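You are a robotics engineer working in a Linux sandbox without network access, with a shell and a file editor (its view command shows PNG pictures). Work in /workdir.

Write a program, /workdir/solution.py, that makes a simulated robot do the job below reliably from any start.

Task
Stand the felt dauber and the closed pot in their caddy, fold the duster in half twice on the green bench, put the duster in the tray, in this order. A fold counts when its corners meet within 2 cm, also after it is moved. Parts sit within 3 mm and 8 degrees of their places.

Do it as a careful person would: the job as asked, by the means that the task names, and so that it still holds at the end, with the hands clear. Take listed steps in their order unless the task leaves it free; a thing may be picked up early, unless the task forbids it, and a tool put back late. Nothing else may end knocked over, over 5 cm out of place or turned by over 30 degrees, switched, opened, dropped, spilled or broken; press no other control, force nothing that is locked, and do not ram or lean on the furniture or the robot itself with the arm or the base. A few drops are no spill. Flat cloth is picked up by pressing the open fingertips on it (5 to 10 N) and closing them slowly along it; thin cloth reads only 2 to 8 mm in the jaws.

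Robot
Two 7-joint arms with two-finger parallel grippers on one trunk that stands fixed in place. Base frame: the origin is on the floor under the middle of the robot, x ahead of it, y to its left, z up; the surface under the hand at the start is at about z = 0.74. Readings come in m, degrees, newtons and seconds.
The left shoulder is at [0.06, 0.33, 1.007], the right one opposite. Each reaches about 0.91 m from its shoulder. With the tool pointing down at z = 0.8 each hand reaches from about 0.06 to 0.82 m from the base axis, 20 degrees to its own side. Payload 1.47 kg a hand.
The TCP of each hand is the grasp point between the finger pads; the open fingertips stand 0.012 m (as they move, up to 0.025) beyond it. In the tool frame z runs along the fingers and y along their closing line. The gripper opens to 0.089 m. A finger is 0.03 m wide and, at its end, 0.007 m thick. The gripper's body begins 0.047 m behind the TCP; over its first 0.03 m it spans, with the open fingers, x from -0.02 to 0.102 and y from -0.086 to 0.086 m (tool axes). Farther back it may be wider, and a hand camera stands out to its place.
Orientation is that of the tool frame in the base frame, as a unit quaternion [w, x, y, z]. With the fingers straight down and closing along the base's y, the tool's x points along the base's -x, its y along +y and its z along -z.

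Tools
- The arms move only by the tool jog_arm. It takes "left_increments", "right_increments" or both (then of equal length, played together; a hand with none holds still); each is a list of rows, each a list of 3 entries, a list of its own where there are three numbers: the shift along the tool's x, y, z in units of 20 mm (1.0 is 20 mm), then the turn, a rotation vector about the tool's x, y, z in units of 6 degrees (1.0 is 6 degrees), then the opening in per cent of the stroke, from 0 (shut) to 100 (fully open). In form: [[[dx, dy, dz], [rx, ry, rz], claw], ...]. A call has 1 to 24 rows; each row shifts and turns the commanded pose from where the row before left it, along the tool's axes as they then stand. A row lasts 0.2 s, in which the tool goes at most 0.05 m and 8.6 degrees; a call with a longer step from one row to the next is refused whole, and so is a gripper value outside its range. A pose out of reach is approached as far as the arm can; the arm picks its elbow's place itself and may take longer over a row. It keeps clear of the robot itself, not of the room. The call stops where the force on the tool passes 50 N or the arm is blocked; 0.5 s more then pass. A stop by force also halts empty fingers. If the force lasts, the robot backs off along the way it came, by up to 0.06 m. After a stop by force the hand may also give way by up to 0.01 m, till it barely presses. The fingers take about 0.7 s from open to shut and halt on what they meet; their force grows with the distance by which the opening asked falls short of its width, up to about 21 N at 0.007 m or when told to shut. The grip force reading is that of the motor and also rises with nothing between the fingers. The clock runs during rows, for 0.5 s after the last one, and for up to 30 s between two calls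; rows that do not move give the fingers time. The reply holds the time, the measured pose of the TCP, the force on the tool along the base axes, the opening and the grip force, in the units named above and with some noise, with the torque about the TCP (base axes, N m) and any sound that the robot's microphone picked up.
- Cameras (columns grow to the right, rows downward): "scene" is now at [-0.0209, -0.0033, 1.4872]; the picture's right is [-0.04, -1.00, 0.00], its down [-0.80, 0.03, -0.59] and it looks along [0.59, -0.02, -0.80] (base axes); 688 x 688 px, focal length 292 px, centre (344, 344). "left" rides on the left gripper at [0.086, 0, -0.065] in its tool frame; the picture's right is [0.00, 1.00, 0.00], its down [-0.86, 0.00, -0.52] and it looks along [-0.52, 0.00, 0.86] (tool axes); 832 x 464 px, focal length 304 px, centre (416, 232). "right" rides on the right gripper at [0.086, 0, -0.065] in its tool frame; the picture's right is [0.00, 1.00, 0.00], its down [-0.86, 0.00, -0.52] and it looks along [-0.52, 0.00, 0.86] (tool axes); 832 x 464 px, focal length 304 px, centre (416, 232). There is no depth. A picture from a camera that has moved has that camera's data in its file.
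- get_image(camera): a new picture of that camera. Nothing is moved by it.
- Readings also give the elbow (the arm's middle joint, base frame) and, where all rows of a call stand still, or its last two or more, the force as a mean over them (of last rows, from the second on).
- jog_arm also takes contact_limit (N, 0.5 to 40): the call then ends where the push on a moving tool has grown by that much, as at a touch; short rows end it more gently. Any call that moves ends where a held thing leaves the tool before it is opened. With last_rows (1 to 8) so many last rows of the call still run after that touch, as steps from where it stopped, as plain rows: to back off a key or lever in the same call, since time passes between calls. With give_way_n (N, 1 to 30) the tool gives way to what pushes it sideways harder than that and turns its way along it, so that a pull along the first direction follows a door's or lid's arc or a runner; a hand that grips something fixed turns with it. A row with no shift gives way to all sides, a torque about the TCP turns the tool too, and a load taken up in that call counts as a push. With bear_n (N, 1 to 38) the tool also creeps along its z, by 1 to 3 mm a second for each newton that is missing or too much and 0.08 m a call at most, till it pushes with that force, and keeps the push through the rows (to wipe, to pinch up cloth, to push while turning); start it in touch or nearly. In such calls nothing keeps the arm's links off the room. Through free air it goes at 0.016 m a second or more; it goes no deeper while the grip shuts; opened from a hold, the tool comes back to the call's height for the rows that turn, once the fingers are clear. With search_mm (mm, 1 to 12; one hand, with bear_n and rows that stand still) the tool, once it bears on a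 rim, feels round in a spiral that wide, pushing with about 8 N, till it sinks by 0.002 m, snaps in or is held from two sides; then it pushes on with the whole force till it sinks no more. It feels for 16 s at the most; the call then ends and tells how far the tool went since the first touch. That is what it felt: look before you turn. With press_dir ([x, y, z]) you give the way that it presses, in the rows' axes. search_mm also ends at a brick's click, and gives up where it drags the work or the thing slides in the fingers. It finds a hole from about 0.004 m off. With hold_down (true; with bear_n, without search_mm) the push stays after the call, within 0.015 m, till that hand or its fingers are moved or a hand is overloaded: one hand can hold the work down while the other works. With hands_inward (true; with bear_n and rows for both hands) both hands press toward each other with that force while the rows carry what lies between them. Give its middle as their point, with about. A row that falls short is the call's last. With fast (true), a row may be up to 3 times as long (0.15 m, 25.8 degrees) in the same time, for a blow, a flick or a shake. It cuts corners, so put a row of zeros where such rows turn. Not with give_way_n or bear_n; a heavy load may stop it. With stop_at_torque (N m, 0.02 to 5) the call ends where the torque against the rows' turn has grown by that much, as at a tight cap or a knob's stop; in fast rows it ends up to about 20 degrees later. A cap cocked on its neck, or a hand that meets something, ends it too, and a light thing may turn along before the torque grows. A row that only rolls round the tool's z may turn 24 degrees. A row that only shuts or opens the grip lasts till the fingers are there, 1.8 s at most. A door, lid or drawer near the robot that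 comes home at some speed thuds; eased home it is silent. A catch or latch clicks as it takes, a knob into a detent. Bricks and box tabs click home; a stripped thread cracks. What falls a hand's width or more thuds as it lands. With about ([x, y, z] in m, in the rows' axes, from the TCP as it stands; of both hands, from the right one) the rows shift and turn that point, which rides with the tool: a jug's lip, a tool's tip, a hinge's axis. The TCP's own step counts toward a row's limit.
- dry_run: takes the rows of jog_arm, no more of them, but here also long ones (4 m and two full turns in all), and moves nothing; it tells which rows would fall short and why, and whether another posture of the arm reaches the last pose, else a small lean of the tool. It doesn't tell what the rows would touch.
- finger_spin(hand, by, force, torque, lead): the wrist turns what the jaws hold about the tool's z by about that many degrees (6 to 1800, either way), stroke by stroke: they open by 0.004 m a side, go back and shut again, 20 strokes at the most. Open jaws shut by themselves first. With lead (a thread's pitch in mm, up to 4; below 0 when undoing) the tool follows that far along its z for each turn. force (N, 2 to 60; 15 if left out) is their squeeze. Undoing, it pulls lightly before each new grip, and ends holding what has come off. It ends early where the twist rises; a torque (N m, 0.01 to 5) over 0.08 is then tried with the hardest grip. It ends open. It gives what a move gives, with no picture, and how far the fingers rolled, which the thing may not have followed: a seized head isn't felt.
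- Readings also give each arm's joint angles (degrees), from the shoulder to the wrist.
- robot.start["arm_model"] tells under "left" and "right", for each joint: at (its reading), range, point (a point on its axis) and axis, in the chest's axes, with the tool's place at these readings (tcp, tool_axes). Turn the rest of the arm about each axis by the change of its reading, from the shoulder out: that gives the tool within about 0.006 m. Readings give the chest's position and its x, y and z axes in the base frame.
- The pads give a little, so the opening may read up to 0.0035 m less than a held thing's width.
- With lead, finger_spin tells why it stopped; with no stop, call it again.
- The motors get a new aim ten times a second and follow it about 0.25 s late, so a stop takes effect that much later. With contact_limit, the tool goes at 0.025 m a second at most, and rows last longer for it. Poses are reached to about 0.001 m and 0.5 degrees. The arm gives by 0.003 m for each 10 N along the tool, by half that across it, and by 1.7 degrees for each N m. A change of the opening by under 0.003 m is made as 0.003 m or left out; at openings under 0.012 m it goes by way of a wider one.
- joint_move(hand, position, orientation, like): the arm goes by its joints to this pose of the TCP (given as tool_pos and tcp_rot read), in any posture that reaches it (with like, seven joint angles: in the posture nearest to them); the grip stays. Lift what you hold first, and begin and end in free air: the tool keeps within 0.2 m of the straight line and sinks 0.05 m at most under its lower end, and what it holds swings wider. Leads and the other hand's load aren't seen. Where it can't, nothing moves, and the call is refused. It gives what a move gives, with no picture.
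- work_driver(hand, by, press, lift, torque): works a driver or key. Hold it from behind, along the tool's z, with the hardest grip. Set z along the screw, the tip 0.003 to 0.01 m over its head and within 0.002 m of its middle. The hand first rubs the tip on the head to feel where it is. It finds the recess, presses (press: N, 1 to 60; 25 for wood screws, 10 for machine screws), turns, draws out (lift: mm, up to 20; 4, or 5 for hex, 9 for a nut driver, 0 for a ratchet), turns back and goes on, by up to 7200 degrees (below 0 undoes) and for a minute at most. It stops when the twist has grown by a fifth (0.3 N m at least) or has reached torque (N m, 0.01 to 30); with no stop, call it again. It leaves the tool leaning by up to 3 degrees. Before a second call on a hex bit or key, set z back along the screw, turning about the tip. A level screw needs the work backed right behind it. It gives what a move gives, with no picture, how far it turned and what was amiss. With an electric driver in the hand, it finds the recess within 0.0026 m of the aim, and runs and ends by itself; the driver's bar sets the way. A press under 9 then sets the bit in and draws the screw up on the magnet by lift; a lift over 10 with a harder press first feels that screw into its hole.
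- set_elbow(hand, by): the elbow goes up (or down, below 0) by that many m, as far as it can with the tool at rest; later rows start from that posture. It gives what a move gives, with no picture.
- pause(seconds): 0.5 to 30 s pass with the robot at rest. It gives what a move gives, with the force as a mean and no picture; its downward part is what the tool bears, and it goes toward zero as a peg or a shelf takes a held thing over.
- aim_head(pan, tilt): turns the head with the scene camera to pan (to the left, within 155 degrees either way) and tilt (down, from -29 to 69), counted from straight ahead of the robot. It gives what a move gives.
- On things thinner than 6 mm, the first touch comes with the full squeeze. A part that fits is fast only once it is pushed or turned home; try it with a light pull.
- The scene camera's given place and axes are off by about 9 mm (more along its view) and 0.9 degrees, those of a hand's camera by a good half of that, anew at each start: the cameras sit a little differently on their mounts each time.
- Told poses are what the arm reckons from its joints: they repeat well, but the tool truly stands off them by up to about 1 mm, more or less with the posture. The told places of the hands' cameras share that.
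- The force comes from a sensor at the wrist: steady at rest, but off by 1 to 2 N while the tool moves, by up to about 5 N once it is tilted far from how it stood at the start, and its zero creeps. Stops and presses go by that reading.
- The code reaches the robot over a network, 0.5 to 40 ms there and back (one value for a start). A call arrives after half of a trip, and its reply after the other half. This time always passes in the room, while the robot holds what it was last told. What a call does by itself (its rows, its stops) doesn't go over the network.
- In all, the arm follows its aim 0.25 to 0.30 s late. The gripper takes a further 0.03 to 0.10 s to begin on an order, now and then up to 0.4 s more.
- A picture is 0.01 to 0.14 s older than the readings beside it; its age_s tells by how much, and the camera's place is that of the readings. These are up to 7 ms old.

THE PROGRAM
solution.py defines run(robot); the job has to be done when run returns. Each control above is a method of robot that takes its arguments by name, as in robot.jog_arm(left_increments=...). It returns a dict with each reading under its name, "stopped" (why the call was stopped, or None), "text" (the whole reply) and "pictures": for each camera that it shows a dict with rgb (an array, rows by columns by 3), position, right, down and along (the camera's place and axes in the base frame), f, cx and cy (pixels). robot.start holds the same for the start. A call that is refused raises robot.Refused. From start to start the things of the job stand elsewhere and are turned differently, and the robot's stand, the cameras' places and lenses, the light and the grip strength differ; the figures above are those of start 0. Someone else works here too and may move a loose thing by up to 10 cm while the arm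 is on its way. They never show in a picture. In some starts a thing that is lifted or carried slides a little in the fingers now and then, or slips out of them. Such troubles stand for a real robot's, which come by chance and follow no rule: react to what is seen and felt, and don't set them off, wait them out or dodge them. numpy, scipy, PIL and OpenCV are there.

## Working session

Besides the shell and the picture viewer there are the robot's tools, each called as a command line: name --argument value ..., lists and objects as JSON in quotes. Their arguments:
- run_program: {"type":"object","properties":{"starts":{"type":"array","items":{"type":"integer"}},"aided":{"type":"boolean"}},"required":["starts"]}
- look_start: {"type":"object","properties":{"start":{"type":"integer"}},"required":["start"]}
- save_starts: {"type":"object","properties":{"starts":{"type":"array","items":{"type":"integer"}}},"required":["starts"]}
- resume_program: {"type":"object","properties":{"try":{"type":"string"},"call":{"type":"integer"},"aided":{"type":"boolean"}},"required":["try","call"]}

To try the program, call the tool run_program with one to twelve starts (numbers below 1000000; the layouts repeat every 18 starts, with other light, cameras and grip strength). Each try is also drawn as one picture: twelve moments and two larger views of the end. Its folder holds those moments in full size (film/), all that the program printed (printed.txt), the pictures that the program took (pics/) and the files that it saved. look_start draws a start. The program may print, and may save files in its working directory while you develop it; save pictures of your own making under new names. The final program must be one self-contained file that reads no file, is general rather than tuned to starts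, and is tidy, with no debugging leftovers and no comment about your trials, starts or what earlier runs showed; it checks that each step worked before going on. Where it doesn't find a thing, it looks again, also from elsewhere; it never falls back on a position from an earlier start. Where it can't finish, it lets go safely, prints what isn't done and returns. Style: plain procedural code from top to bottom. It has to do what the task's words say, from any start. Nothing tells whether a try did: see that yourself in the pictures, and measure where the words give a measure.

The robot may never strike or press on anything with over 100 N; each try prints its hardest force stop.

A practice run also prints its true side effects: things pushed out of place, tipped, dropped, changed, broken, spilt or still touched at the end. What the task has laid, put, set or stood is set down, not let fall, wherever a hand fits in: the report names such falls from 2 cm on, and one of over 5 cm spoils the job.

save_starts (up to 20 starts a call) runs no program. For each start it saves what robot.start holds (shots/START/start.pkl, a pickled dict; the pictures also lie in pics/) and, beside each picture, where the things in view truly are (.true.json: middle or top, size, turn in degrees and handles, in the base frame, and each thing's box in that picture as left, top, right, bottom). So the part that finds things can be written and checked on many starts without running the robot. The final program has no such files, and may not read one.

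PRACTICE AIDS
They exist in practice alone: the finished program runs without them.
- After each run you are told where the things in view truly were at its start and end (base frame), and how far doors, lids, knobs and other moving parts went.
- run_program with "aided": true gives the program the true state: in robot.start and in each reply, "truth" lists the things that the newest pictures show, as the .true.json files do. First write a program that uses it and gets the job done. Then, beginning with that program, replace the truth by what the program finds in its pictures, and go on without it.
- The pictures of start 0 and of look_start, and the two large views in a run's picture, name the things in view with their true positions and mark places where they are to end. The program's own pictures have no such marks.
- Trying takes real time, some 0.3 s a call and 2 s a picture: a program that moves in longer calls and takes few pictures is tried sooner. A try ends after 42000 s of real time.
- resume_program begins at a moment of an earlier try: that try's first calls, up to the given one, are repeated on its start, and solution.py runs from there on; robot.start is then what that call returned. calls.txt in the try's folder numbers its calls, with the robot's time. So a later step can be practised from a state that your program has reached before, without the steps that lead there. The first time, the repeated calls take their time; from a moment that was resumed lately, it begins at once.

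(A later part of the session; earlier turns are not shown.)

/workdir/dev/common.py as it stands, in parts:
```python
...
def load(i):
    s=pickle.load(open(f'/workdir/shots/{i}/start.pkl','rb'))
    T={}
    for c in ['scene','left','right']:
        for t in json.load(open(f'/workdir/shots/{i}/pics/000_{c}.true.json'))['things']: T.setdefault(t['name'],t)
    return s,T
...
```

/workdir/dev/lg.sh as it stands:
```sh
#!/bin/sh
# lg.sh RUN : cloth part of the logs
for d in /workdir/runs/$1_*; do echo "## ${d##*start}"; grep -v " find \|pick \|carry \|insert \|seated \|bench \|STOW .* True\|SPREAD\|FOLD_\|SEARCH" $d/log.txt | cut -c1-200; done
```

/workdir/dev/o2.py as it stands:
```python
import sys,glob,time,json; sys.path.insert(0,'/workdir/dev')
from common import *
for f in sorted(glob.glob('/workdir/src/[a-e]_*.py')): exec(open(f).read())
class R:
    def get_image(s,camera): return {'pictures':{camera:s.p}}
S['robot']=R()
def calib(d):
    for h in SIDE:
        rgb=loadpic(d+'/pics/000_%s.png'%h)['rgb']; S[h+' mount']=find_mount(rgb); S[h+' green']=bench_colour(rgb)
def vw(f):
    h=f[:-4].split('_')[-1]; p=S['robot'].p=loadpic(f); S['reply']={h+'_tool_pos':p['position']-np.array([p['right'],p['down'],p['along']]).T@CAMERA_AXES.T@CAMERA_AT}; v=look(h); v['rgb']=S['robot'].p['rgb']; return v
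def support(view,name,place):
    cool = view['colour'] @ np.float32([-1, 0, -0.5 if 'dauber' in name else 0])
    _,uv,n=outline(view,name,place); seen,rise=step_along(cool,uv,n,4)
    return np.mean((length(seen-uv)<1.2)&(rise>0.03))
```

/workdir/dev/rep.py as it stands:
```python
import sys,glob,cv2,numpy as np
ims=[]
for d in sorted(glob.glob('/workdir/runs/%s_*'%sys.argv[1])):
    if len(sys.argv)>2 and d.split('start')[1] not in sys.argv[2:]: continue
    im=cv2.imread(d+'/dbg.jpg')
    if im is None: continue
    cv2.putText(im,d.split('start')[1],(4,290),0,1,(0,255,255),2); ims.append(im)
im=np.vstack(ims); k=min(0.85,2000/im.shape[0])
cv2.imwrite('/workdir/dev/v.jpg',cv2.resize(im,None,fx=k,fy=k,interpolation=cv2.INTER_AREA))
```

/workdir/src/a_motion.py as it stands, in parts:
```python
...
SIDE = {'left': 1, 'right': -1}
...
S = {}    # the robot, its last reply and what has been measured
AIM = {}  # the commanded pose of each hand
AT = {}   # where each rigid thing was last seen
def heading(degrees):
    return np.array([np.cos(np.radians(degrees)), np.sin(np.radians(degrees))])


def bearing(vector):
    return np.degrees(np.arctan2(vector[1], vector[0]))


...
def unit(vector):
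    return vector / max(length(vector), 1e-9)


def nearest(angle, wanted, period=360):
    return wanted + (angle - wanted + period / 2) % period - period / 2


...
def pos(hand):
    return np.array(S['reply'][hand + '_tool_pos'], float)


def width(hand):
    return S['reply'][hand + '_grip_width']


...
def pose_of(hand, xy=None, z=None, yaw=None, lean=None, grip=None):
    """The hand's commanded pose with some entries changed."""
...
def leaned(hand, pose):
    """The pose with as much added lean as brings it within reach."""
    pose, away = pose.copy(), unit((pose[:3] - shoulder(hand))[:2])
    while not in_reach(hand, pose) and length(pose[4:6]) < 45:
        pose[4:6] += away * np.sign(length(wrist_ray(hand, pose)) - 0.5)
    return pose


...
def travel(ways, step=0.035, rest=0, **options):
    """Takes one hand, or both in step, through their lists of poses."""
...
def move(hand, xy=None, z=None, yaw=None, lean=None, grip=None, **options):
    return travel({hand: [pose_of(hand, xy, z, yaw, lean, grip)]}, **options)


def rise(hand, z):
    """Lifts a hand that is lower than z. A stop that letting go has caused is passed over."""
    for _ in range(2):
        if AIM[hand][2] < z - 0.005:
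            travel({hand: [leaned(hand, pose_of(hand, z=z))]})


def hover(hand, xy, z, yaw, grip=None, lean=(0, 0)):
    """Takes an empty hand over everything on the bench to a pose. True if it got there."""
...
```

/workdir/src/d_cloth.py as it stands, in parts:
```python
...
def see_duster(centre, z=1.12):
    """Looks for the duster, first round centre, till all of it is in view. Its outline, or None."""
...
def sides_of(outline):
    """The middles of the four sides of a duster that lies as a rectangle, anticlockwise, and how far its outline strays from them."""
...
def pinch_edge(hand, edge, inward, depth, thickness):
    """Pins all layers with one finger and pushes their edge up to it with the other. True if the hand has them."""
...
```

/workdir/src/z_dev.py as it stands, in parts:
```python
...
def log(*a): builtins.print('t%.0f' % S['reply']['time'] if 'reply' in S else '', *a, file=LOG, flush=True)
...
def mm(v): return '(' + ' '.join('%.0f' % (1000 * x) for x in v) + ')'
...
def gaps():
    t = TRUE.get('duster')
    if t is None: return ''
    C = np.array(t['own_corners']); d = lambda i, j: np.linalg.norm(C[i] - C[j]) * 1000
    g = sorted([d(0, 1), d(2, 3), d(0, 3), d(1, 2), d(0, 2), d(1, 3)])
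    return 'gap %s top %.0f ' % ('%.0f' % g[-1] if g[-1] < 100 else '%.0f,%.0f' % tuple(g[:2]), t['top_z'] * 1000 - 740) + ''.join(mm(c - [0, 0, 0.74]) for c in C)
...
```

run_program --starts '[22,23,24,28,31,33]' --aided true

```text
start 22: the program ran to its end; ended at 480 s after 245 calls; force stops 0; side effects: none; picture: runs/037_start22/film.png
truly, at the start (base frame, m): caddy middle [0.517, -0.281, 0.748], turned -90.0 degrees; turned pot middle [0.507, -0.072, 0.759], turned 168.0 degrees; turned lid middle [0.422, -0.22, 0.756], turned -19.0 degrees; felt dauber middle [0.38, -0.343, 0.767], turned 67.0 degrees; duster middle [0.518, 0.072, 0.76], its own corners [[0.546, 0.123, 0.741], [0.608, 0.043, 0.754], [0.413, 0.011, 0.741], [0.496, 0.153, 0.742]], 26% lying open; green bench top [0.69, -0.37, 0.74], turned 180.0 degrees; tray top [0.699, -0.223, 0.745], turned -75.0 degrees; maple pillar middle [0.462, -0.423, 0.822], turned -90.0 degrees; maple pillar middle [0.462, -0.471, 0.822], turned -90.0 degrees; maple pillar middle [0.462, -0.519, 0.822], turned -90.0 degrees; red candle middle [0.408, -0.423, 0.78], turned -90.0 degrees; red candle middle [0.408, -0.471, 0.78], turned -90.0 degrees; maple pillar middle [0.462, -0.567, 0.822], turned -90.0 degrees; red candle middle [0.408, -0.519, 0.78], turned -90.0 degrees; pillar rack middle [0.435, -0.495, 0.752], turned -90.0 degrees; vane wheel middle [0.628, -0.48, 0.763], turned -90.0 degrees
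truly, at the end (base frame, m): caddy middle [0.519, -0.281, 0.748], turned -90.0 degrees; turned pot middle [0.519, -0.253, 0.763], turned 168.0 degrees; turned lid middle [0.519, -0.253, 0.79], turned -19.0 degrees; felt dauber middle [0.519, -0.324, 0.771], turned 67.0 degrees; duster middle [0.7, -0.229, 0.75], its own corners [[0.765, -0.154, 0.756], [0.748, -0.134, 0.746], [0.753, -0.139, 0.746], [0.752, -0.152, 0.746]], 26% lying open; green bench top [0.69, -0.37, 0.74], turned 180.0 degrees; tray top [0.699, -0.223, 0.745], turned -75.0 degrees; maple pillar middle [0.462, -0.567, 0.822], turned -90.0 degrees; maple pillar middle [0.462, -0.519, 0.822], turned -90.0 degrees; maple pillar middle [0.462, -0.471, 0.822], turned -90.0 degrees; maple pillar middle [0.462, -0.423, 0.822], turned -90.0 degrees; red candle middle [0.408, -0.567, 0.78], turned -90.0 degrees; red candle middle [0.408, -0.519, 0.78], turned -90.0 degrees; turned tree middle [0.408, -0.646, 0.783], turned -90.0 degrees; red candle middle [0.408, -0.471, 0.78], turned -90.0 degrees; turned tree middle [0.408, -0.693, 0.783], turned -90.0 degrees
truly, parts that move: postal carton back bottom flap turns from 90 (shut) to 0 (open) degrees: 0 at the start, 0 to 0 on the way, 0 at the end; postal carton right bottom flap turns from 90 (shut) to 0 (open) degrees: -0 at the start, -0 to -0 on the way, -0 at the end; postal carton back wall turns from 90 (shut) to 0 (open) degrees: 178 at the start, 178 to 178 on the way, 178 at the end; postal carton back top flap turns from 90 (shut) to 0 (open) degrees: 0 at the start, 0 to 0 on the way, 0 at the end; postal carton front bottom flap turns from 90 (shut) to 0 (open) degrees: 0 at the start, 0 to 0 on the way, 0 at the end; postal carton left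 bottom flap turns from 90 (shut) to 0 (open) degrees: 0 at the start, 0 to 0 on the way, 0 at the end; postal carton left wall turns from 90 (shut) to 0 (open) degrees: 2 at the start, 2 to 2 on the way, 2 at the end; postal carton left top flap turns from 90 (shut) to 0 (open) degrees: 0 at the start, 0 to 0 on the way, 0 at the end

start 23: the program ran to its end; ended at 702 s after 323 calls; force stops 0; side effects: none; picture: runs/037_start23/film.png
truly, at the start (base frame, m): caddy middle [0.511, -0.266, 0.748], turned -82.0 degrees; turned pot middle [0.378, -0.12, 0.759], turned 31.0 degrees; turned lid middle [0.373, -0.261, 0.756], turned -38.0 degrees; felt dauber middle [0.516, -0.116, 0.767], turned -38.0 degrees; duster middle [0.598, 0.041, 0.76], its own corners [[0.625, 0.08, 0.742], [0.69, 0.018, 0.755], [0.502, -0.021, 0.741], [0.567, 0.115, 0.742]], 26% lying open; green bench top [0.69, -0.37, 0.74], turned -180.0 degrees; tray top [0.707, -0.244, 0.745], turned -70.0 degrees; maple pillar middle [0.462, -0.423, 0.822], turned -90.0 degrees; maple pillar middle [0.462, -0.471, 0.822], turned -90.0 degrees; maple pillar middle [0.462, -0.519, 0.822], turned -90.0 degrees; red candle middle [0.408, -0.423, 0.78], turned -90.0 degrees; maple pillar middle [0.462, -0.567, 0.822], turned -90.0 degrees; red candle middle [0.408, -0.471, 0.78], turned -90.0 degrees; red candle middle [0.408, -0.519, 0.78], turned -90.0 degrees; pillar rack middle [0.435, -0.495, 0.752], turned -90.0 degrees; vane wheel middle [0.628, -0.48, 0.763], turned -90.0 degrees
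truly, at the end (base frame, m): caddy middle [0.513, -0.266, 0.748], turned -82.0 degrees; turned pot middle [0.509, -0.238, 0.763], turned 31.0 degrees; turned lid middle [0.509, -0.239, 0.79], turned -38.0 degrees; felt dauber middle [0.519, -0.308, 0.771], turned -38.0 degrees; duster middle [0.532, 0.077, 0.742], its own corners [[0.678, -0.087, 0.741], [0.67, 0.208, 0.741], [0.379, 0.23, 0.743], [0.387, -0.043, 0.741]], 95% lying open; green bench top [0.69, -0.37, 0.74], turned -180.0 degrees; tray top [0.707, -0.244, 0.745], turned -70.0 degrees; maple pillar middle [0.462, -0.567, 0.822], turned -90.0 degrees; maple pillar middle [0.462, -0.519, 0.822], turned -90.0 degrees; maple pillar middle [0.462, -0.471, 0.822], turned -90.0 degrees; red tape gun middle [0.554, 0.4, 0.769], turned 0.0 degrees; maple pillar middle [0.462, -0.423, 0.822], turned -90.0 degrees; red candle middle [0.408, -0.567, 0.78], turned -90.0 degrees; red candle middle [0.408, -0.519, 0.78], turned -90.0 degrees; turned tree middle [0.408, -0.646, 0.783], turned -90.0 degrees; red candle middle [0.408, -0.471, 0.78], turned -90.0 degrees
truly, parts that move: postal carton back bottom flap turns from 90 (shut) to 0 (open) degrees: 0 at the start, 0 to 0 on the way, 0 at the end; postal carton back wall turns from 90 (shut) to 0 (open) degrees: 178 at the start, 178 to 178 on the way, 178 at the end; postal carton back top flap turns from 90 (shut) to 0 (open) degrees: 0 at the start, 0 to 0 on the way, 0 at the end; postal carton front bottom flap turns from 90 (shut) to 0 (open) degrees: 0 at the start, 0 to 0 on the way, 0 at the end; postal carton left bottom flap turns from 90 (shut) to 0 (open) degrees: 0 at the start, 0 to 0 on the way, 0 at the end; postal carton left wall turns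 from 90 (shut) to 0 (open) degrees: 2 at the start, 2 to 2 on the way, 2 at the end; postal carton left top flap turns from 90 (shut) to 0 (open) degrees: 0 at the start, 0 to 0 on the way, 0 at the end

start 24: the program ran to its end; ended at 654 s after 300 calls; force stops 0; side effects: none; picture: runs/037_start24/film.png
truly, at the start (base frame, m): caddy middle [0.502, -0.127, 0.748], turned -113.0 degrees; turned pot middle [0.394, -0.167, 0.759], turned 98.0 degrees; turned lid middle [0.402, -0.294, 0.756], turned -164.0 degrees; felt dauber middle [0.409, -0.109, 0.767], turned 7.0 degrees; duster middle [0.532, 0.132, 0.764], its own corners [[0.552, 0.165, 0.74], [0.623, 0.13, 0.757], [0.443, 0.057, 0.742], [0.479, 0.193, 0.741]], 25% lying open; green bench top [0.69, -0.32, 0.74], turned 180.0 degrees; tray top [0.704, -0.176, 0.745], turned -94.0 degrees; maple pillar middle [0.462, -0.373, 0.822], turned -90.0 degrees; maple pillar middle [0.462, -0.421, 0.822], turned -90.0 degrees; red candle middle [0.408, -0.373, 0.78], turned -90.0 degrees; maple pillar middle [0.462, -0.469, 0.822], turned -90.0 degrees; red candle middle [0.408, -0.421, 0.78], turned -90.0 degrees; red candle middle [0.408, -0.469, 0.78], turned -90.0 degrees; maple pillar middle [0.462, -0.517, 0.822], turned -90.0 degrees; pillar rack middle [0.435, -0.445, 0.752], turned -90.0 degrees; red candle middle [0.408, -0.517, 0.78], turned -90.0 degrees
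truly, at the end (base frame, m): caddy middle [0.502, -0.126, 0.748], turned -113.0 degrees; turned pot middle [0.513, -0.1, 0.763], turned 99.0 degrees; turned lid middle [0.513, -0.099, 0.79], turned -166.0 degrees; felt dauber middle [0.485, -0.166, 0.771], turned 8.0 degrees; duster middle [0.457, 0.135, 0.743], its own corners [[0.533, -0.02, 0.745], [0.512, -0.006, 0.742], [0.527, 0.293, 0.743], [0.532, 0.29, 0.746]], 51% lying open; green bench top [0.69, -0.32, 0.74], turned 180.0 degrees; tray top [0.704, -0.176, 0.745], turned -94.0 degrees; maple pillar middle [0.462, -0.517, 0.822], turned -90.0 degrees; maple pillar middle [0.462, -0.469, 0.822], turned -90.0 degrees; maple pillar middle [0.462, -0.421, 0.822], turned -90.0 degrees; turned tree middle [0.408, -0.596, 0.783], turned -90.0 degrees; red candle middle [0.408, -0.517, 0.78], turned -90.0 degrees; turned tree middle [0.408, -0.643, 0.783], turned -90.0 degrees; red candle middle [0.408, -0.469, 0.78], turned -90.0 degrees; red tape gun middle [0.554, 0.45, 0.769], turned 0.0 degrees; fan shaft middle [0.408, -0.784, 0.825], turned -90.0 degrees
truly, parts that move: postal carton right bottom flap turns from 90 (shut) to 0 (open) degrees: -0 at the start, -0 to -0 on the way, -0 at the end; postal carton back bottom flap turns from 90 (shut) to 0 (open) degrees: 0 at the start, 0 to 0 on the way, 0 at the end; postal carton right wall turns from 90 (shut) to 0 (open) degrees: 2 at the start, 2 to 2 on the way, 2 at the end; postal carton back wall turns from 90 (shut) to 0 (open) degrees: 178 at the start, 178 to 178 on the way, 178 at the end; postal carton back top flap turns from 90 (shut) to 0 (open) degrees: 0 at the start, 0 to 0 on the way, 0 at the end

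start 28: the program ran to its end; ended at 681 s after 316 calls; force stops 0; side effects: none; picture: runs/037_start28/film.png
truly, at the start (base frame, m): caddy middle [0.469, -0.256, 0.748], turned -92.0 degrees; turned pot middle [0.392, -0.113, 0.759], turned -137.0 degrees; turned lid middle [0.342, -0.277, 0.756], turned -88.0 degrees; felt dauber middle [0.331, -0.351, 0.767], turned -37.0 degrees; duster middle [0.56, 0.101, 0.76], its own corners [[0.599, 0.137, 0.745], [0.66, 0.079, 0.76], [0.456, 0.049, 0.741], [0.549, 0.181, 0.743]], 28% lying open; green bench top [0.64, -0.37, 0.74], turned 180.0 degrees; tray top [0.647, -0.24, 0.745], turned -88.0 degrees; maple pillar middle [0.412, -0.423, 0.822], turned -90.0 degrees; maple pillar middle [0.412, -0.471, 0.822], turned -90.0 degrees; maple pillar middle [0.412, -0.519, 0.822], turned -90.0 degrees; red candle middle [0.358, -0.423, 0.78], turned -90.0 degrees; maple pillar middle [0.412, -0.567, 0.822], turned -90.0 degrees; red candle middle [0.358, -0.471, 0.78], turned -90.0 degrees; red candle middle [0.358, -0.519, 0.78], turned -90.0 degrees; pillar rack middle [0.385, -0.495, 0.752], turned -90.0 degrees; red candle middle [0.358, -0.567, 0.78], turned -90.0 degrees
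truly, at the end (base frame, m): caddy middle [0.469, -0.256, 0.748], turned -92.0 degrees; turned pot middle [0.47, -0.228, 0.763], turned -136.0 degrees; turned lid middle [0.471, -0.227, 0.79], turned -88.0 degrees; felt dauber middle [0.467, -0.299, 0.771], turned -36.0 degrees; duster middle [0.374, 0.023, 0.747], its own corners [[0.337, 0.234, 0.746], [0.498, -0.006, 0.741], [0.337, -0.179, 0.743], [0.398, 0.096, 0.745]], 38% lying open; green bench top [0.64, -0.37, 0.74], turned 180.0 degrees; tray top [0.647, -0.24, 0.745], turned -88.0 degrees; maple pillar middle [0.412, -0.567, 0.822], turned -90.0 degrees; maple pillar middle [0.412, -0.519, 0.822], turned -90.0 degrees; maple pillar middle [0.412, -0.471, 0.822], turned -90.0 degrees; red tape gun middle [0.504, 0.4, 0.769], turned 0.0 degrees; maple pillar middle [0.412, -0.423, 0.822], turned -90.0 degrees; red candle middle [0.358, -0.567, 0.78], turned -90.0 degrees; red candle middle [0.358, -0.519, 0.78], turned -90.0 degrees; turned tree middle [0.358, -0.646, 0.783], turned -90.0 degrees; red candle middle [0.358, -0.471, 0.78], turned -90.0 degrees
truly, parts that move: postal carton back bottom flap turns from 90 (shut) to 0 (open) degrees: 0 at the start, 0 to 0 on the way, 0 at the end; postal carton back wall turns from 90 (shut) to 0 (open) degrees: 178 at the start, 178 to 178 on the way, 178 at the end; postal carton back top flap turns from 90 (shut) to 0 (open) degrees: 0 at the start, 0 to 0 on the way, 0 at the end; postal carton front bottom flap turns from 90 (shut) to 0 (open) degrees: 0 at the start, 0 to 0 on the way, 0 at the end; postal carton left bottom flap turns from 90 (shut) to 0 (open) degrees: 0 at the start, 0 to 0 on the way, 0 at the end; postal carton left top flap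 turns from 90 (shut) to 0 (open) degrees: 0 at the start, 0 to 0 on the way, 0 at the end

start 31: the program ran to its end; ended at 773 s after 370 calls; force stops 0; side effects: none; picture: runs/037_start31/film.png
truly, at the start (base frame, m): caddy middle [0.362, -0.254, 0.748], turned -96.0 degrees; turned pot middle [0.344, -0.103, 0.759], turned 115.0 degrees; turned lid middle [0.254, -0.158, 0.756], turned -43.0 degrees; felt dauber middle [0.276, -0.243, 0.767], turned -179.0 degrees; duster middle [0.339, 0.118, 0.756], its own corners [[0.386, 0.133, 0.741], [0.436, 0.072, 0.763], [0.235, 0.087, 0.741], [0.288, 0.209, 0.741]], 29% lying open; green bench top [0.54, -0.32, 0.74], turned 180.0 degrees; tray top [0.554, -0.174, 0.745], turned -108.0 degrees; maple pillar middle [0.312, -0.373, 0.822], turned -90.0 degrees; maple pillar middle [0.312, -0.421, 0.822], turned -90.0 degrees; maple pillar middle [0.312, -0.469, 0.822], turned -90.0 degrees; red candle middle [0.258, -0.373, 0.78], turned -90.0 degrees; maple pillar middle [0.312, -0.517, 0.822], turned -90.0 degrees; red candle middle [0.258, -0.421, 0.78], turned -90.0 degrees; red candle middle [0.258, -0.469, 0.78], turned -90.0 degrees; pillar rack middle [0.285, -0.445, 0.752], turned -90.0 degrees; vane wheel middle [0.478, -0.43, 0.763], turned -90.0 degrees
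truly, at the end (base frame, m): caddy middle [0.347, -0.257, 0.748], turned -105.0 degrees; turned pot middle [0.355, -0.229, 0.763], turned 117.0 degrees; turned lid middle [0.355, -0.229, 0.79], turned -43.0 degrees; felt dauber middle [0.337, -0.299, 0.771], turned 174.0 degrees; duster middle [0.467, 0.148, 0.743], its own corners [[0.313, -0.006, 0.744], [0.591, 0.025, 0.741], [0.6, 0.305, 0.745], [0.337, 0.282, 0.74]], 93% lying open; green bench top [0.54, -0.32, 0.74], turned 180.0 degrees; tray top [0.554, -0.174, 0.745], turned -108.0 degrees; red tape gun middle [0.404, 0.45, 0.769], turned 0.0 degrees; maple pillar middle [0.312, -0.517, 0.822], turned -90.0 degrees; maple pillar middle [0.312, -0.469, 0.822], turned -90.0 degrees; maple pillar middle [0.312, -0.421, 0.822], turned -90.0 degrees; pyramid base middle [0.445, -0.64, 0.755], turned -90.0 degrees; maple pillar middle [0.312, -0.373, 0.822], turned -90.0 degrees; turned tree middle [0.258, -0.596, 0.783], turned -90.0 degrees; red candle middle [0.258, -0.517, 0.78], turned -90.0 degrees; turned tree middle [0.258, -0.643, 0.783], turned -90.0 degrees
truly, parts that move: postal carton back wall turns from 90 (shut) to 0 (open) degrees: 178 at the start, 178 to 178 on the way, 178 at the end; postal carton back top flap turns from 90 (shut) to 0 (open) degrees: 0 at the start, 0 to 0 on the way, 0 at the end; postal carton back bottom flap turns from 90 (shut) to 0 (open) degrees: 0 at the start, 0 to 0 on the way, 0 at the end; postal carton left wall turns from 90 (shut) to 0 (open) degrees: 2 at the start, 2 to 2 on the way, 2 at the end

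start 33: the program ran to its end; ended at 705 s after 343 calls; force stops 0; side effects: none; picture: runs/037_start33/film.png
truly, at the start (base frame, m): caddy middle [0.438, -0.146, 0.748], turned -92.0 degrees; turned pot middle [0.386, 0.039, 0.759], turned -133.0 degrees; turned lid middle [0.35, -0.149, 0.756], turned -88.0 degrees; felt dauber middle [0.357, -0.258, 0.767], turned -164.0 degrees; duster middle [0.46, 0.248, 0.757], its own corners [[0.49, 0.302, 0.741], [0.559, 0.223, 0.763], [0.369, 0.167, 0.741], [0.426, 0.317, 0.741]], 28% lying open; green bench top [0.64, -0.27, 0.74], turned 180.0 degrees; tray top [0.633, -0.104, 0.745], turned -96.0 degrees; maple pillar middle [0.412, -0.323, 0.822], turned -90.0 degrees; vane wheel middle [0.578, -0.38, 0.763], turned -90.0 degrees; maple pillar middle [0.412, -0.371, 0.822], turned -90.0 degrees; tray middle [0.633, -0.104, 0.755], turned -96.0 degrees; maple pillar middle [0.412, -0.419, 0.822], turned -90.0 degrees; red candle middle [0.358, -0.323, 0.78], turned -90.0 degrees; maple pillar middle [0.412, -0.467, 0.822], turned -90.0 degrees; red candle middle [0.358, -0.371, 0.78], turned -90.0 degrees; pillar rack middle [0.385, -0.395, 0.752], turned -90.0 degrees
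truly, at the end (base frame, m): caddy middle [0.439, -0.146, 0.748], turned -92.0 degrees; turned pot middle [0.44, -0.118, 0.763], turned -135.0 degrees; turned lid middle [0.44, -0.118, 0.79], turned -88.0 degrees; felt dauber middle [0.437, -0.189, 0.771], turned -167.0 degrees; duster middle [0.475, 0.196, 0.752], its own corners [[0.56, 0.142, 0.742], [0.373, 0.159, 0.745], [0.387, 0.256, 0.741], [0.503, 0.265, 0.748]], 35% lying open; green bench top [0.64, -0.27, 0.74], turned 180.0 degrees; tray top [0.635, -0.144, 0.745], turned -94.0 degrees; maple pillar middle [0.412, -0.467, 0.822], turned -90.0 degrees; fan shaft middle [0.358, -0.734, 0.825], turned -90.0 degrees; maple pillar middle [0.412, -0.419, 0.822], turned -90.0 degrees; turned tree middle [0.358, -0.546, 0.783], turned -90.0 degrees; turned tree middle [0.358, -0.593, 0.783], turned -90.0 degrees; turned tree middle [0.358, -0.64, 0.783], turned -90.0 degrees; red candle middle [0.358, -0.467, 0.78], turned -90.0 degrees; maple pillar middle [0.412, -0.371, 0.822], turned -90.0 degrees; turned tree middle [0.358, -0.687, 0.783], turned -90.0 degrees
truly, parts that move: postal carton back bottom flap turns from 90 (shut) to 0 (open) degrees: 0 at the start, 0 to 0 on the way, 0 at the end; postal carton back wall turns from 90 (shut) to 0 (open) degrees: 178 at the start, 178 to 178 on the way, 178 at the end; postal carton back top flap turns from 90 (shut) to 0 (open) degrees: 0 at the start, 0 to 0 on the way, 0 at the end; postal carton front bottom flap turns from 90 (shut) to 0 (open) degrees: 0 at the start, 0 to 0 on the way, 0 at the end; postal carton left bottom flap turns from 90 (shut) to 0 (open) degrees: 0 at the start, 0 to 0 on the way, 0 at the end
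```

```bash
cd /workdir; python3 dev/rep.py 037; dev/lg.sh 037
```

```text
## 22
t85 patch (528 88) (348 269)
t95 T A0.27 130x201 s73 
t130   span 157 [3.6, 2.3]
t153 T A0.56 191x282 s43 
t177   STOP jog_arm stopped in row 4 (left hand): the held thing left the tool; the commanded pose is now the measured one
t178  lift_pair False (510 226 832) w0.0 | (517 3 830) w2.0
t191  drape None (420 560 1060) w88.4 | (418 89 860) w26.8
t191  abandon None (420 560 1060) w88.4 | (418 89 860) w26.8
t202 T A0.31 100x217 s157 
t234   span 257 [3.6, 3.2]
t258 T A0.57 209x239 s154 
t293   span 226 [2.0, 2.0]
t316 T A0.97 303x311 s72 
t346   span 237 [2.0, 1.6]
t370 T A1.01 311x314 s13 
t396   span 280 [2.0, 2.0]
t413 T A0.52 158x319 s5 gap 8,14 top 13 (523 -75 1)(528 -66 11)(527 241 9)(526 240 1)
t429     landed  37 (516 175 13)(524 187 33)(525 238 8)(523 238 1)
t430     opened  35 (516 188 30)(523 235 25)(524 238 7)(523 237 1)
t440 T A0.26 157x160 s4 gap 20 top 21 (519 235 21)(526 242 5)(524 238 2)(523 237 1)
t440 via B
t469 LAY_IN_TRAY
t475 T A0.29 164x171 s14 gap 28 top 39 (765 -154 16)(748 -134 6)(753 -139 6)(752 -152 6)
## 23
t34   STOP jog_arm stopped in row 3 (right hand): it sank and bears again, or is held from two sides; the commanded pose is now the measured one
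t87 patch (532 82) (352 271)
t97 T A0.28 127x200 s89 
t131   span 172 [2.2, 2.5]
t154 T A0.68 236x256 s147 
t190   span 220 [2.2, 1.4]
t213 T A0.76 250x273 s129 
t247   STOP jog_arm stopped in row 4 (right hand): the held thing left the tool; the commanded pose is now the measured one
t248  lift_pair False (696 210 1065) w2.2 | (696 -43 1064) w0.0
t261  drape None (422 82 860) w27.4 | (420 -560 1060) w88.6
t261  abandon None (422 82 860) w27.4 | (420 -560 1060) w88.6
t267 T A0.32 106x283 s117 
t305   span 277 [3.6, 2.2]
t328 T A0.67 246x259 s154 
t363   span 239 [2.2, 2.2]
t385 T A0.78 242x307 s19 
t416   span 222 [2.5, 2.2]
t438 T A0.98 309x312 s81 
t454   STOP jog_arm stopped in row 8 (left hand): the held thing left the tool; the commanded pose is now the measured one
t463  lift_pair False (696 206 1069) w0.0 | (697 -42 1069) w2.2
t477  drape None (420 560 1060) w88.9 | (422 82 859) w26.6
t477  abandon None (420 560 1060) w88.9 | (422 82 859) w26.6
t488 T A0.36 127x225 s117 
t514   span 158 [2.5, 2.2]
t536 T A0.56 183x311 s52 
t562   span 228 [2.2, 3.6]
t585 T A0.94 305x307 s71 
t627   span 240 [2.2, 1.4]
t649 T A0.97 309x309 s70 
t686   span 224 [2.2, 2.2]
## 24
t86 patch (530 136) (350 319)
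t95 T A0.25 116x191 s93 
t116  drape None (419 139 857) w26.9 | (420 -559 1060) w88.3
t116 SHAKE_OUT
t122 T A0.26 118x206 s80 
t160   span 193 [2.3, 11.3]
t183 T A0.60 203x284 s102 
t208   STOP jog_arm stopped in row 16 (right hand): the held thing left the tool; the commanded pose is now the measured one
t212  lift_pair False (411 259 1066) w2.1 | (428 19 1063) w0.0
t226  drape None (419 136 860) w27.1 | (420 -560 1060) w88.3
t226  abandon None (419 136 860) w27.1 | (420 -560 1060) w88.3
t231 T A0.32 149x183 s118 
t259  drape None (418 137 858) w26.5 | (420 -560 1060) w88.3
t259 SHAKE_OUT
t265 T A0.36 129x244 s108 
t297   span 308 [2.3, 2.3]
t320 T A0.51 210x234 s144 
t354   span 274 [3.2, 9.9]
t376 T A0.53 171x237 s166 
t410   span 274 [6.0, 2.3]
t434 T A0.58 180x259 s164 
t471   span 175 [2.1, 2.8]
t494 T A0.93 303x306 s67 
t527   span 219 [2.1, 2.1]
t549 T A0.97 306x309 s33 
t582   span 236 [2.3, 1.6]
t606 T A1.01 311x314 s10 
t642   span 279 [2.1, 2.1]
## 28
t84 patch (478 64) (298 271)
t93 T A0.30 130x216 s87 
t128   span 239 [3.5, 3.5]
t151 T A0.59 186x309 s15 gap 136,161 top 30 (483 216 7)(347 212 15)(326 -73 1)(486 -94 1)
t177   span 230 [3.2, 2.1]
t200 T A0.96 305x307 s30 
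t235   span None [0.0, 2.1]
t248  drape None (420 560 1060) w88.9 | (370 63 860) w27.3
t248  abandon None (420 560 1060) w88.9 | (370 63 860) w27.3
t257 T A0.29 107x223 s138 
t296   span 339 [2.4, 2.8]
t320 T A0.40 126x261 s203 
t349   span 205 [2.4, 2.1]
t372 T A0.88 289x290 s139 
t399   STOP jog_arm stopped in row 3 (right hand): the held thing left the tool; the commanded pose is now the measured one
t400  lift_pair False (604 -59 803) w2.4 | (352 -80 804) w0.3
t416  drape None (368 64 860) w26.2 | (420 -560 1060) w88.9
t416  abandon None (368 64 860) w26.2 | (420 -560 1060) w88.9
t424 T A0.49 154x212 s189 
t456   span None [2.4, 0.0]
t468  drape None (367 62 861) w26.2 | (420 -560 1060) w88.9
t468  abandon None (367 62 861) w26.2 | (420 -560 1060) w88.9
t474 T A0.30 105x213 s157 
t510   span 241 [2.8, 2.4]
t533 T A0.62 214x269 s152 
t549   STOP jog_arm stopped in row 11 (left hand): the held thing left the tool; the commanded pose is now the measured one
t554  take_pair False (486 188 767) w0.0 | (546 -5 770) w3.5
t570 T A0.58 203x249 s151 
t608   STOP jog_arm stopped in row 4 (right hand): the held thing left the tool; the commanded pose is now the measured one
t609   span None [2.1, 0.0]
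t622  drape None (367 64 861) w26.9 | (420 -560 1060) w88.6
t622  abandon None (367 64 861) w26.9 | (420 -560 1060) w88.6
t628 T A0.28 101x205 s160 
t665   span 317 [2.4, 2.8]
## 31
t196 patch (475 142) (198 321)
t206 T A0.30 120x163 s124 
t243   span 227 [3.6, 2.8]
t266 T A0.54 181x298 s124 
t296   span 243 [2.0, 6.8]
t319 T A0.96 305x307 s32 
t346   span 240 [2.0, 2.0]
t369 T A0.98 306x310 s14 
t395   span 276 [2.0, 2.0]
t412 T A0.52 158x314 s5 gap 4,13 top 15 (466 300 1)(471 -15 1)(474 -17 1)(478 296 4)
t427     landed  37 (467 293 1)(504 106 1)(466 257 23)(478 289 4)
t428     opened  38 (467 293 1)(504 106 1)(462 282 33)(479 289 4)
t437 T A0.33 153x210 s87 
t470   span 253 [2.0, 4.4]
t493 T A0.73 256x278 s143 
t518   STOP jog_arm stopped in row 3 (right hand): the held thing left the tool; the commanded pose is now the measured one
t519  lift_pair False (620 254 807) w3.6 | (634 29 805) w0.0
t534  drape None (365 141 860) w26.4 | (420 -560 1060) w88.8
t534  abandon None (365 141 860) w26.4 | (420 -560 1060) w88.8
t539 T A0.47 162x255 s138 
t576   span 196 [2.0, 2.8]
t601 T A0.61 239x248 s129 
t640   span 222 [2.0, 2.0]
t663 T A0.95 301x306 s13 
t696   span 222 [2.0, 2.0]
t720 T A0.95 302x307 s27 
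t757   span 239 [2.0, 1.2]
## 33
t117 patch (482 192) (302 369)
t126 T A0.29 136x203 s78 
t167   span 223 [2.4, 3.7]
t190 T A0.63 200x308 s13 
t215  take_pair False (483 321 766) w0.7 | (475 74 766) w6.5
t232 T A0.60 196x302 s41 
t264   span 242 [2.0, 2.7]
t287 T A0.61 196x304 s10 gap 124,161 top 25 (520 326 1)(396 336 1)(346 80 1)(497 23 1)
t312   STOP jog_arm stopped in row 4 (left hand): the held thing left the tool; the commanded pose is now the measured one
t314  lift_pair False (493 301 833) w0.0 | (477 55 829) w0.0
t316  abandon None (493 301 860) w26.9 | (477 55 859) w26.9
t330 T A0.60 196x297 s18 gap 122,158 top 27 (520 325 1)(399 339 1)(352 81 1)(504 37 1)
t362   span 246 [2.0, 2.4]
t386 T A0.59 188x305 s98 
t411  take_pair False (507 300 767) w8.2 | (492 53 766) w0.0
t429 T A0.54 179x275 s100 
t456   span 233 [3.7, 9.5]
t478 T A0.58 186x287 s102 
t512   span 334 [2.0, 2.7]
t535 T A0.40 125x207 s164 
t569   span 194 [2.0, 2.4]
t592 T A0.85 272x297 s40 
t629   span 230 [3.1, 1.7]
t652 T A0.80 267x280 s153 
t681   STOP jog_arm stopped in row 13 (left hand): the held thing left the tool; the commanded pose is now the measured one
t684  lift_pair False (636 216 965) w0.0 | (456 55 962) w2.0
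t698  drape None (421 560 1061) w88.4 | (372 191 859) w26.9
t698  abandon None (421 560 1061) w88.4 | (372 191 859) w26.9
```

View /workdir/dev/v.jpg

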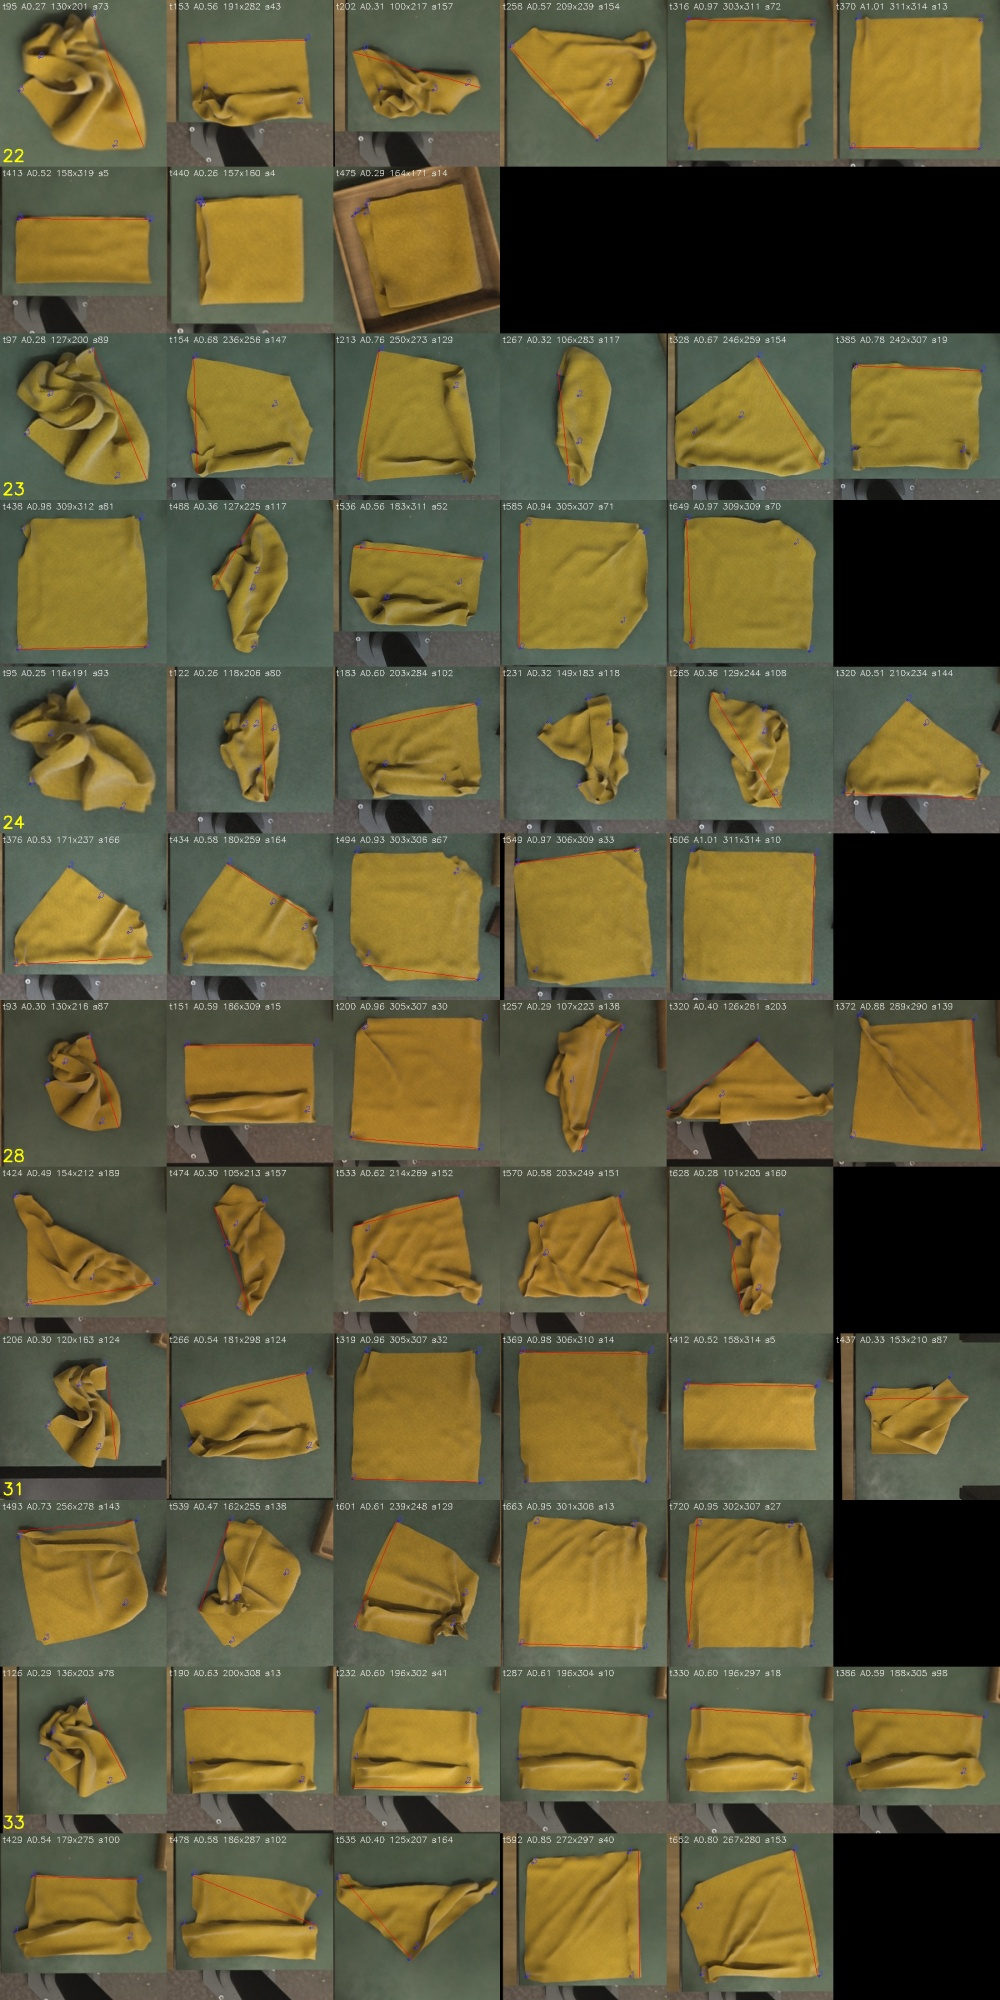

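```bash
cd /workdir; cat > dev/cu.py <<'E'
# cu.py RUN:K ... close-ups of looks
import pickle,cv2,numpy as np,sys,glob
t=[]
for a in sys.argv[1:]:
    r,ks=a.split(':'); D=pickle.load(open(glob.glob('/workdir/runs/%s*'%r)[0]+'/data.pkl','rb'))
    for k in ks.split(','):
        d=D[int(k)]; rgb=d['rgb']; v=d['view']; o=d['outline']
        P=lambda p:(lambda q:q[...,:2]/q[...,2:]*303.6+[415.5,231.5])((p-v['at'])@v['axes'])
        U=P(np.c_[o,0*o[:,0]+0.745]); u=(U.min(0)+U.max(0))/2; R=int(np.ptp(U,axis=0).max()/2+14)
        im=np.ascontiguousarray(cv2.resize(cv2.getRectSubPix(rgb,(2*R,2*R),(float(u[0]),float(u[1]))),(480,480),interpolation=cv2.INTER_CUBIC)[...,::-1])
        im=cv2.convertScaleAbs(im,alpha=1.3)
        if d['truth']:
            for c in d['truth']['own_corners']: cv2.circle(im,tuple(int(x) for x in (P(np.array(c))-u+R)*240/R),2,(255,0,0),1)
        t.append(im)
n=min(3,len(t)); t+=[t[0]*0]*(-len(t)%n)
cv2.imwrite('/workdir/dev/v.jpg',np.vstack([np.hstack(t[i:i+n]) for i in range(0,len(t),n)]))
E
python3 dev/cu.py 037_start22:4,7,8 037_start31:5 037_start23:9,10; grep -c "lift_pair True" runs/03[23]*/log.txt; grep -c "lift_pair False\|take_pair False" runs/03[23]*/log.txt; head -40 runs/037_start31/log.txt | cut -c1-150
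```

```text
runs/032_start18/log.txt:0
runs/032_start19/log.txt:0
runs/032_start25/log.txt:0
runs/032_start26/log.txt:0
runs/032_start27/log.txt:0
runs/032_start29/log.txt:0
runs/033_start20/log.txt:8
runs/033_start21/log.txt:0
runs/033_start27/log.txt:3
runs/033_start30/log.txt:3
runs/032_start18/log.txt:0
runs/032_start19/log.txt:0
runs/032_start25/log.txt:0
runs/032_start26/log.txt:0
runs/032_start27/log.txt:0
runs/032_start29/log.txt:0
runs/033_start20/log.txt:0
runs/033_start21/log.txt:8
runs/033_start27/log.txt:5
runs/033_start30/log.txt:0
t8 bench (198 321) (200 320)
t15  find caddy (360 -255) 264 sc0.88 err(-2 -1) 
t15  find dauber (272 -244) 0 sc0.90 err(-4 -1) 
t15  find lid (252 -158) 0 sc0.78 err(-2 0) 
t15  find pot (343 -103) 0 sc0.92 err(-1 0) 
t15  find tray (553 -173) 71 sc0.94 err(-1 1) 
t27  find caddy (362 -253) 264 sc0.92 err(-0 1) 
t27  find dauber None (276 -243) foot 740.0 tilt 0
t27 seated left dauber False (359 -263 900) w88.8 F [0.0, -0.0, 1.0] (276 -243) foot 740.0 tilt 0
t30  find dauber (275 -242) 0 sc0.91 err(-1 1) 
t31  find dauber (275 -242) 0 sc0.86 err(-1 1) 
t36 pick left dauber True (275 -242 787) w19.2 F [-0.0, -0.0, 1.0] (276 -243) foot 740.0 tilt 0
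t38 carry left dauber True (358 -296 815) w19.2 F [0.0, 0.0, 0.0] (358 -296) foot 768.0 tilt 0
t42 insert left dauber True (357 -297 791) w19.2 F [-1.0, 3.0, 10.0] (358 -297) foot 744.0 tilt 0
t46  find caddy (362 -253) 264 sc0.87 err(0 1) 
t46  find dauber (357 -297) 0 sc0.92 err(0 0) 
t46 seated left dauber True (362 -259 893) w88.8 F [0.0, 0.0, 0.0] (357 -297) foot 744.0 tilt 0
t46 STOW dauber True
t57  find caddy (361 -253) 264 sc0.76 err(-1 1) 
t57  find pot None (344 -103) foot 740.0 tilt 0
t57 seated right pot False (361 -262 900) w88.8 F [-0.0, -0.0, -0.0] (344 -103) foot 740.0 tilt 0
t61  find pot (343 -103) 0 sc0.71 err(-1 0) 
t62  find pot (344 -102) 0 sc0.71 err(-0 1) 
t66 pick right pot False (344 -102 796) w71.2 F [-1.0, -0.0, 2.0] (396 -94) foot 740.0 tilt 0
t70  find caddy (361 -253) 264 sc0.82 err(-1 1) 
t70  find pot None (395 -94) foot 740.0 tilt 0
t70 seated right pot False (360 -260 900) w88.8 F [0.0, 0.0, -0.0] (395 -94) foot 740.0 tilt 0
t73  find pot (394 -93) 0 sc0.70 err(-1 1) 
t75  find pot (394 -93) 0 sc0.72 err(-1 1) 
t80 pick right pot True (394 -93 781) w48.8 F [-0.0, 0.0, -0.0] (395 -94) foot 740.0 tilt 0
t82 carry right pot True (364 -226 808) w48.4 F [0.0, 0.0, -1.0] (365 -226) foot 763.0 tilt 0
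t86   SEARCH from ['(365 -225 789)']
t103 insert right pot False (359 -224 789) w48.4 F [-2.0, -4.0, 11.0] (359 -224) foot 744.0 tilt 0
t106 carry right pot True (393 -93 806) w48.4 F [0.0, -1.0, -1.0] (393 -94) foot 754.0 tilt 2
t112  find caddy (353 -251) 259 sc0.78 err(-0 1) 
t112  find pot None (394 -94) foot 740.0 tilt 0
t112 seated right pot False (360 -260 900) w88.4 F [0.0, 0.0, -0.0] (394 -94) foot 740.0 tilt 0
t115  find pot (393 -94) 0 sc0.71 err(-1 0) 
t116  find pot (393 -93) 0 sc0.71 err(-1 1) 
t121 pick right pot True (393 -93 781) w48.4 F [-0.0, 0.0, -0.0] (393 -94) foot 740.0 tilt 0
```

View /workdir/dev/v.jpg

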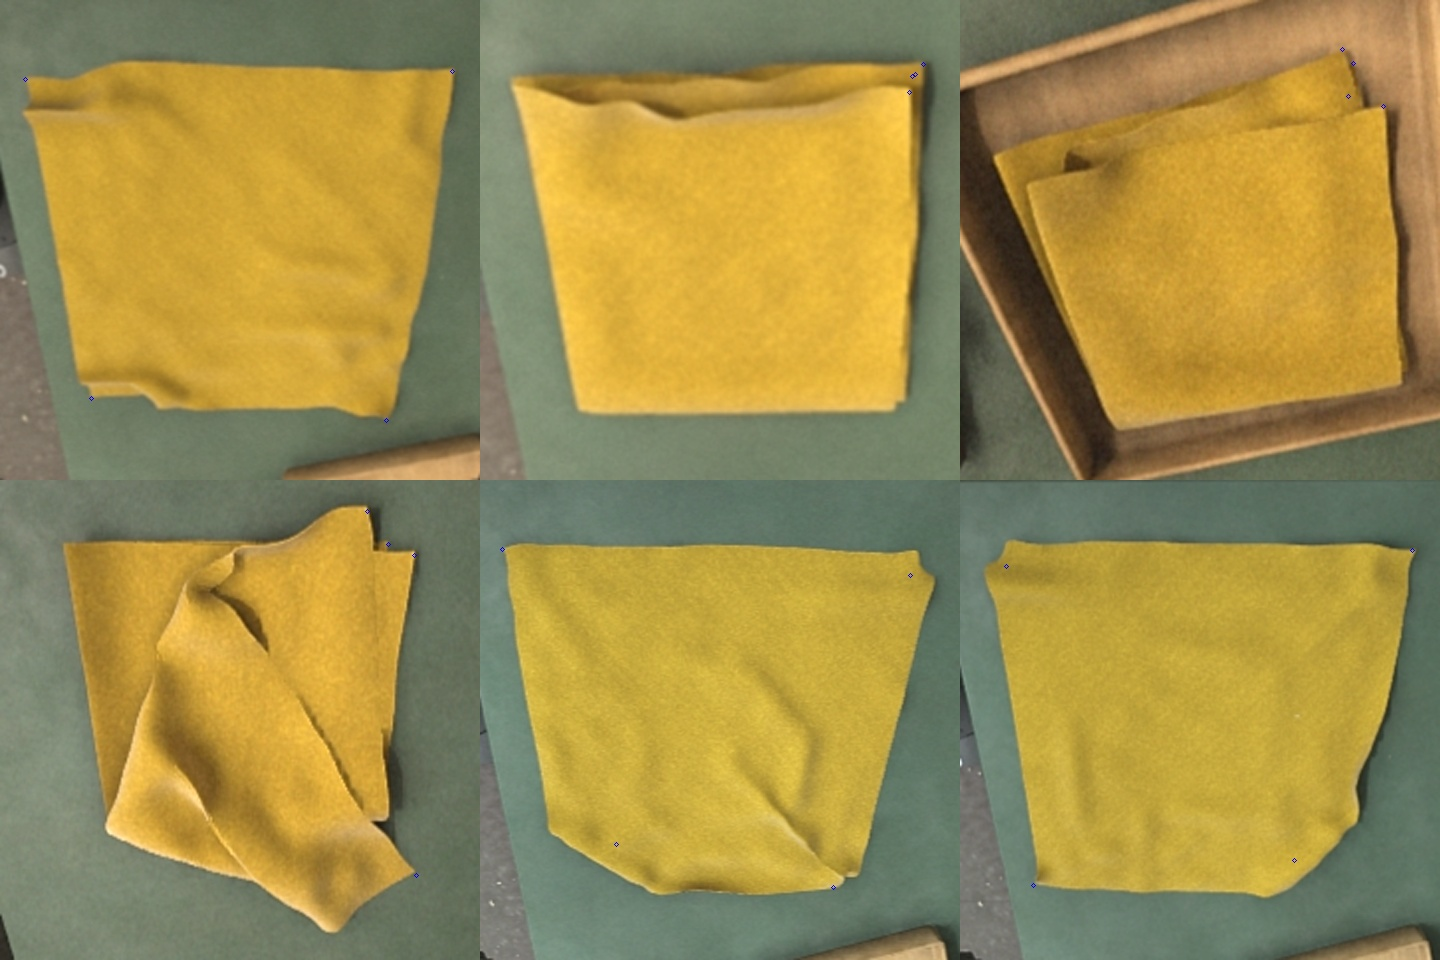

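```bash
cd /workdir; cat > dev/xc.py <<'E'
SN=[]
def snap(hand,tag):
    p=S['robot'].get_image(camera=hand)['pictures'][hand]['rgb']
    im=cv2.convertScaleAbs(np.ascontiguousarray(p[164:464,216:616,::-1]),alpha=1.4); cv2.putText(im,tag+' w%.1f'%(1000*width(hand)),(4,16),0,0.55,(255,255,255),1); SN.append(im)
    r=SN+[im*0]*(-len(SN)%4); cv2.imwrite('snap.jpg',np.vstack([np.hstack(r[k:k+4]) for k in range(0,len(r),4)]))
    log('  ',tag,mm(pos(hand)),'w%.1f'%(1000*width(hand)),gaps())
def wipe(hand,a,b,h,**o):
    yaw=nearest(bearing(b-a)+90,180*SIDE[hand],180)
    hover(hand,a,0.85,yaw,0)
    travel({hand:[pose_of(hand,z=0.765+h)]},0.02)
    travel({hand:[pose_of(hand,b)]},0.012,**o); rise(hand,0.86); log('  wiped',gaps())
def carry_test(outline,side,depth=0.05,thick=0.003):
    middles = sides_of(outline)[0]
    crease = np.argmin(middles @ side)
    inward = unit(middles[crease - 2] - middles[crease])
    pinch_edge('right', middles[crease], inward, depth, thick); snap('right','pinched')
    way = heading(nearest(AT['tray'][3], -90, 90))
    yaw = AIM['right'][3] + nearest(bearing(way) - bearing(-inward), 0)
    p0=AIM['right'][:2].copy()
    travel({'right':[pose_of('right', p0+0.01*inward, 0.8, lean=(0, 0))]},0.018); snap('right','up')
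    travel({'right':[pose_of('right', p0+0.04*inward, 0.95, lean=(0, 0))]},0.018); snap('right','hung')
    slope = ((-0.13, 0.95), (-0.13, 0.95), (-0.1, 0.92), (-0.04, 0.86), (0.02, 0.81), (0.05, 0.79), (0.06, 0.778))
    travel({'right': [leaned('right', pose_of('right', AT['tray'][:2] + s * way, z, yaw, (0, 0))) for s, z in slope]}, 0.018); snap('right','laid')
    move('right',grip=25,rest=1); snap('right','open')
    rise('right',0.82); snap('right','off')
    return way
E
cat dev/xc.py > dev/x4.py; cat >> dev/x4.py <<'E'
def experiment():
    o=see_duster(S['patch']+[-0.06,0.08],0.97); m=sides_of(o)[0]; w=S['open side']; e=m[np.argmax(m@w)]
    wipe('left',e-0.04*w+[0.03,0],e+0.005*w+[0.03,0],0.014)
    o=see_duster(S['patch']+[-0.06,0.08],0.97)
    way=carry_test(o,heading(0))
    o=see_duster(AT['tray'][:2],0.97); m=sides_of(o)[0]; e=m[np.argmax(m@way)]
    wipe('right',e-0.04*way,e+0.005*way,0.02)
    o=see_duster(AT['tray'][:2],0.97)
E
cd dev; python3 resume.py 037_start22 7 x4.py
```

```text
['225 439.6 s get_image\n']
```

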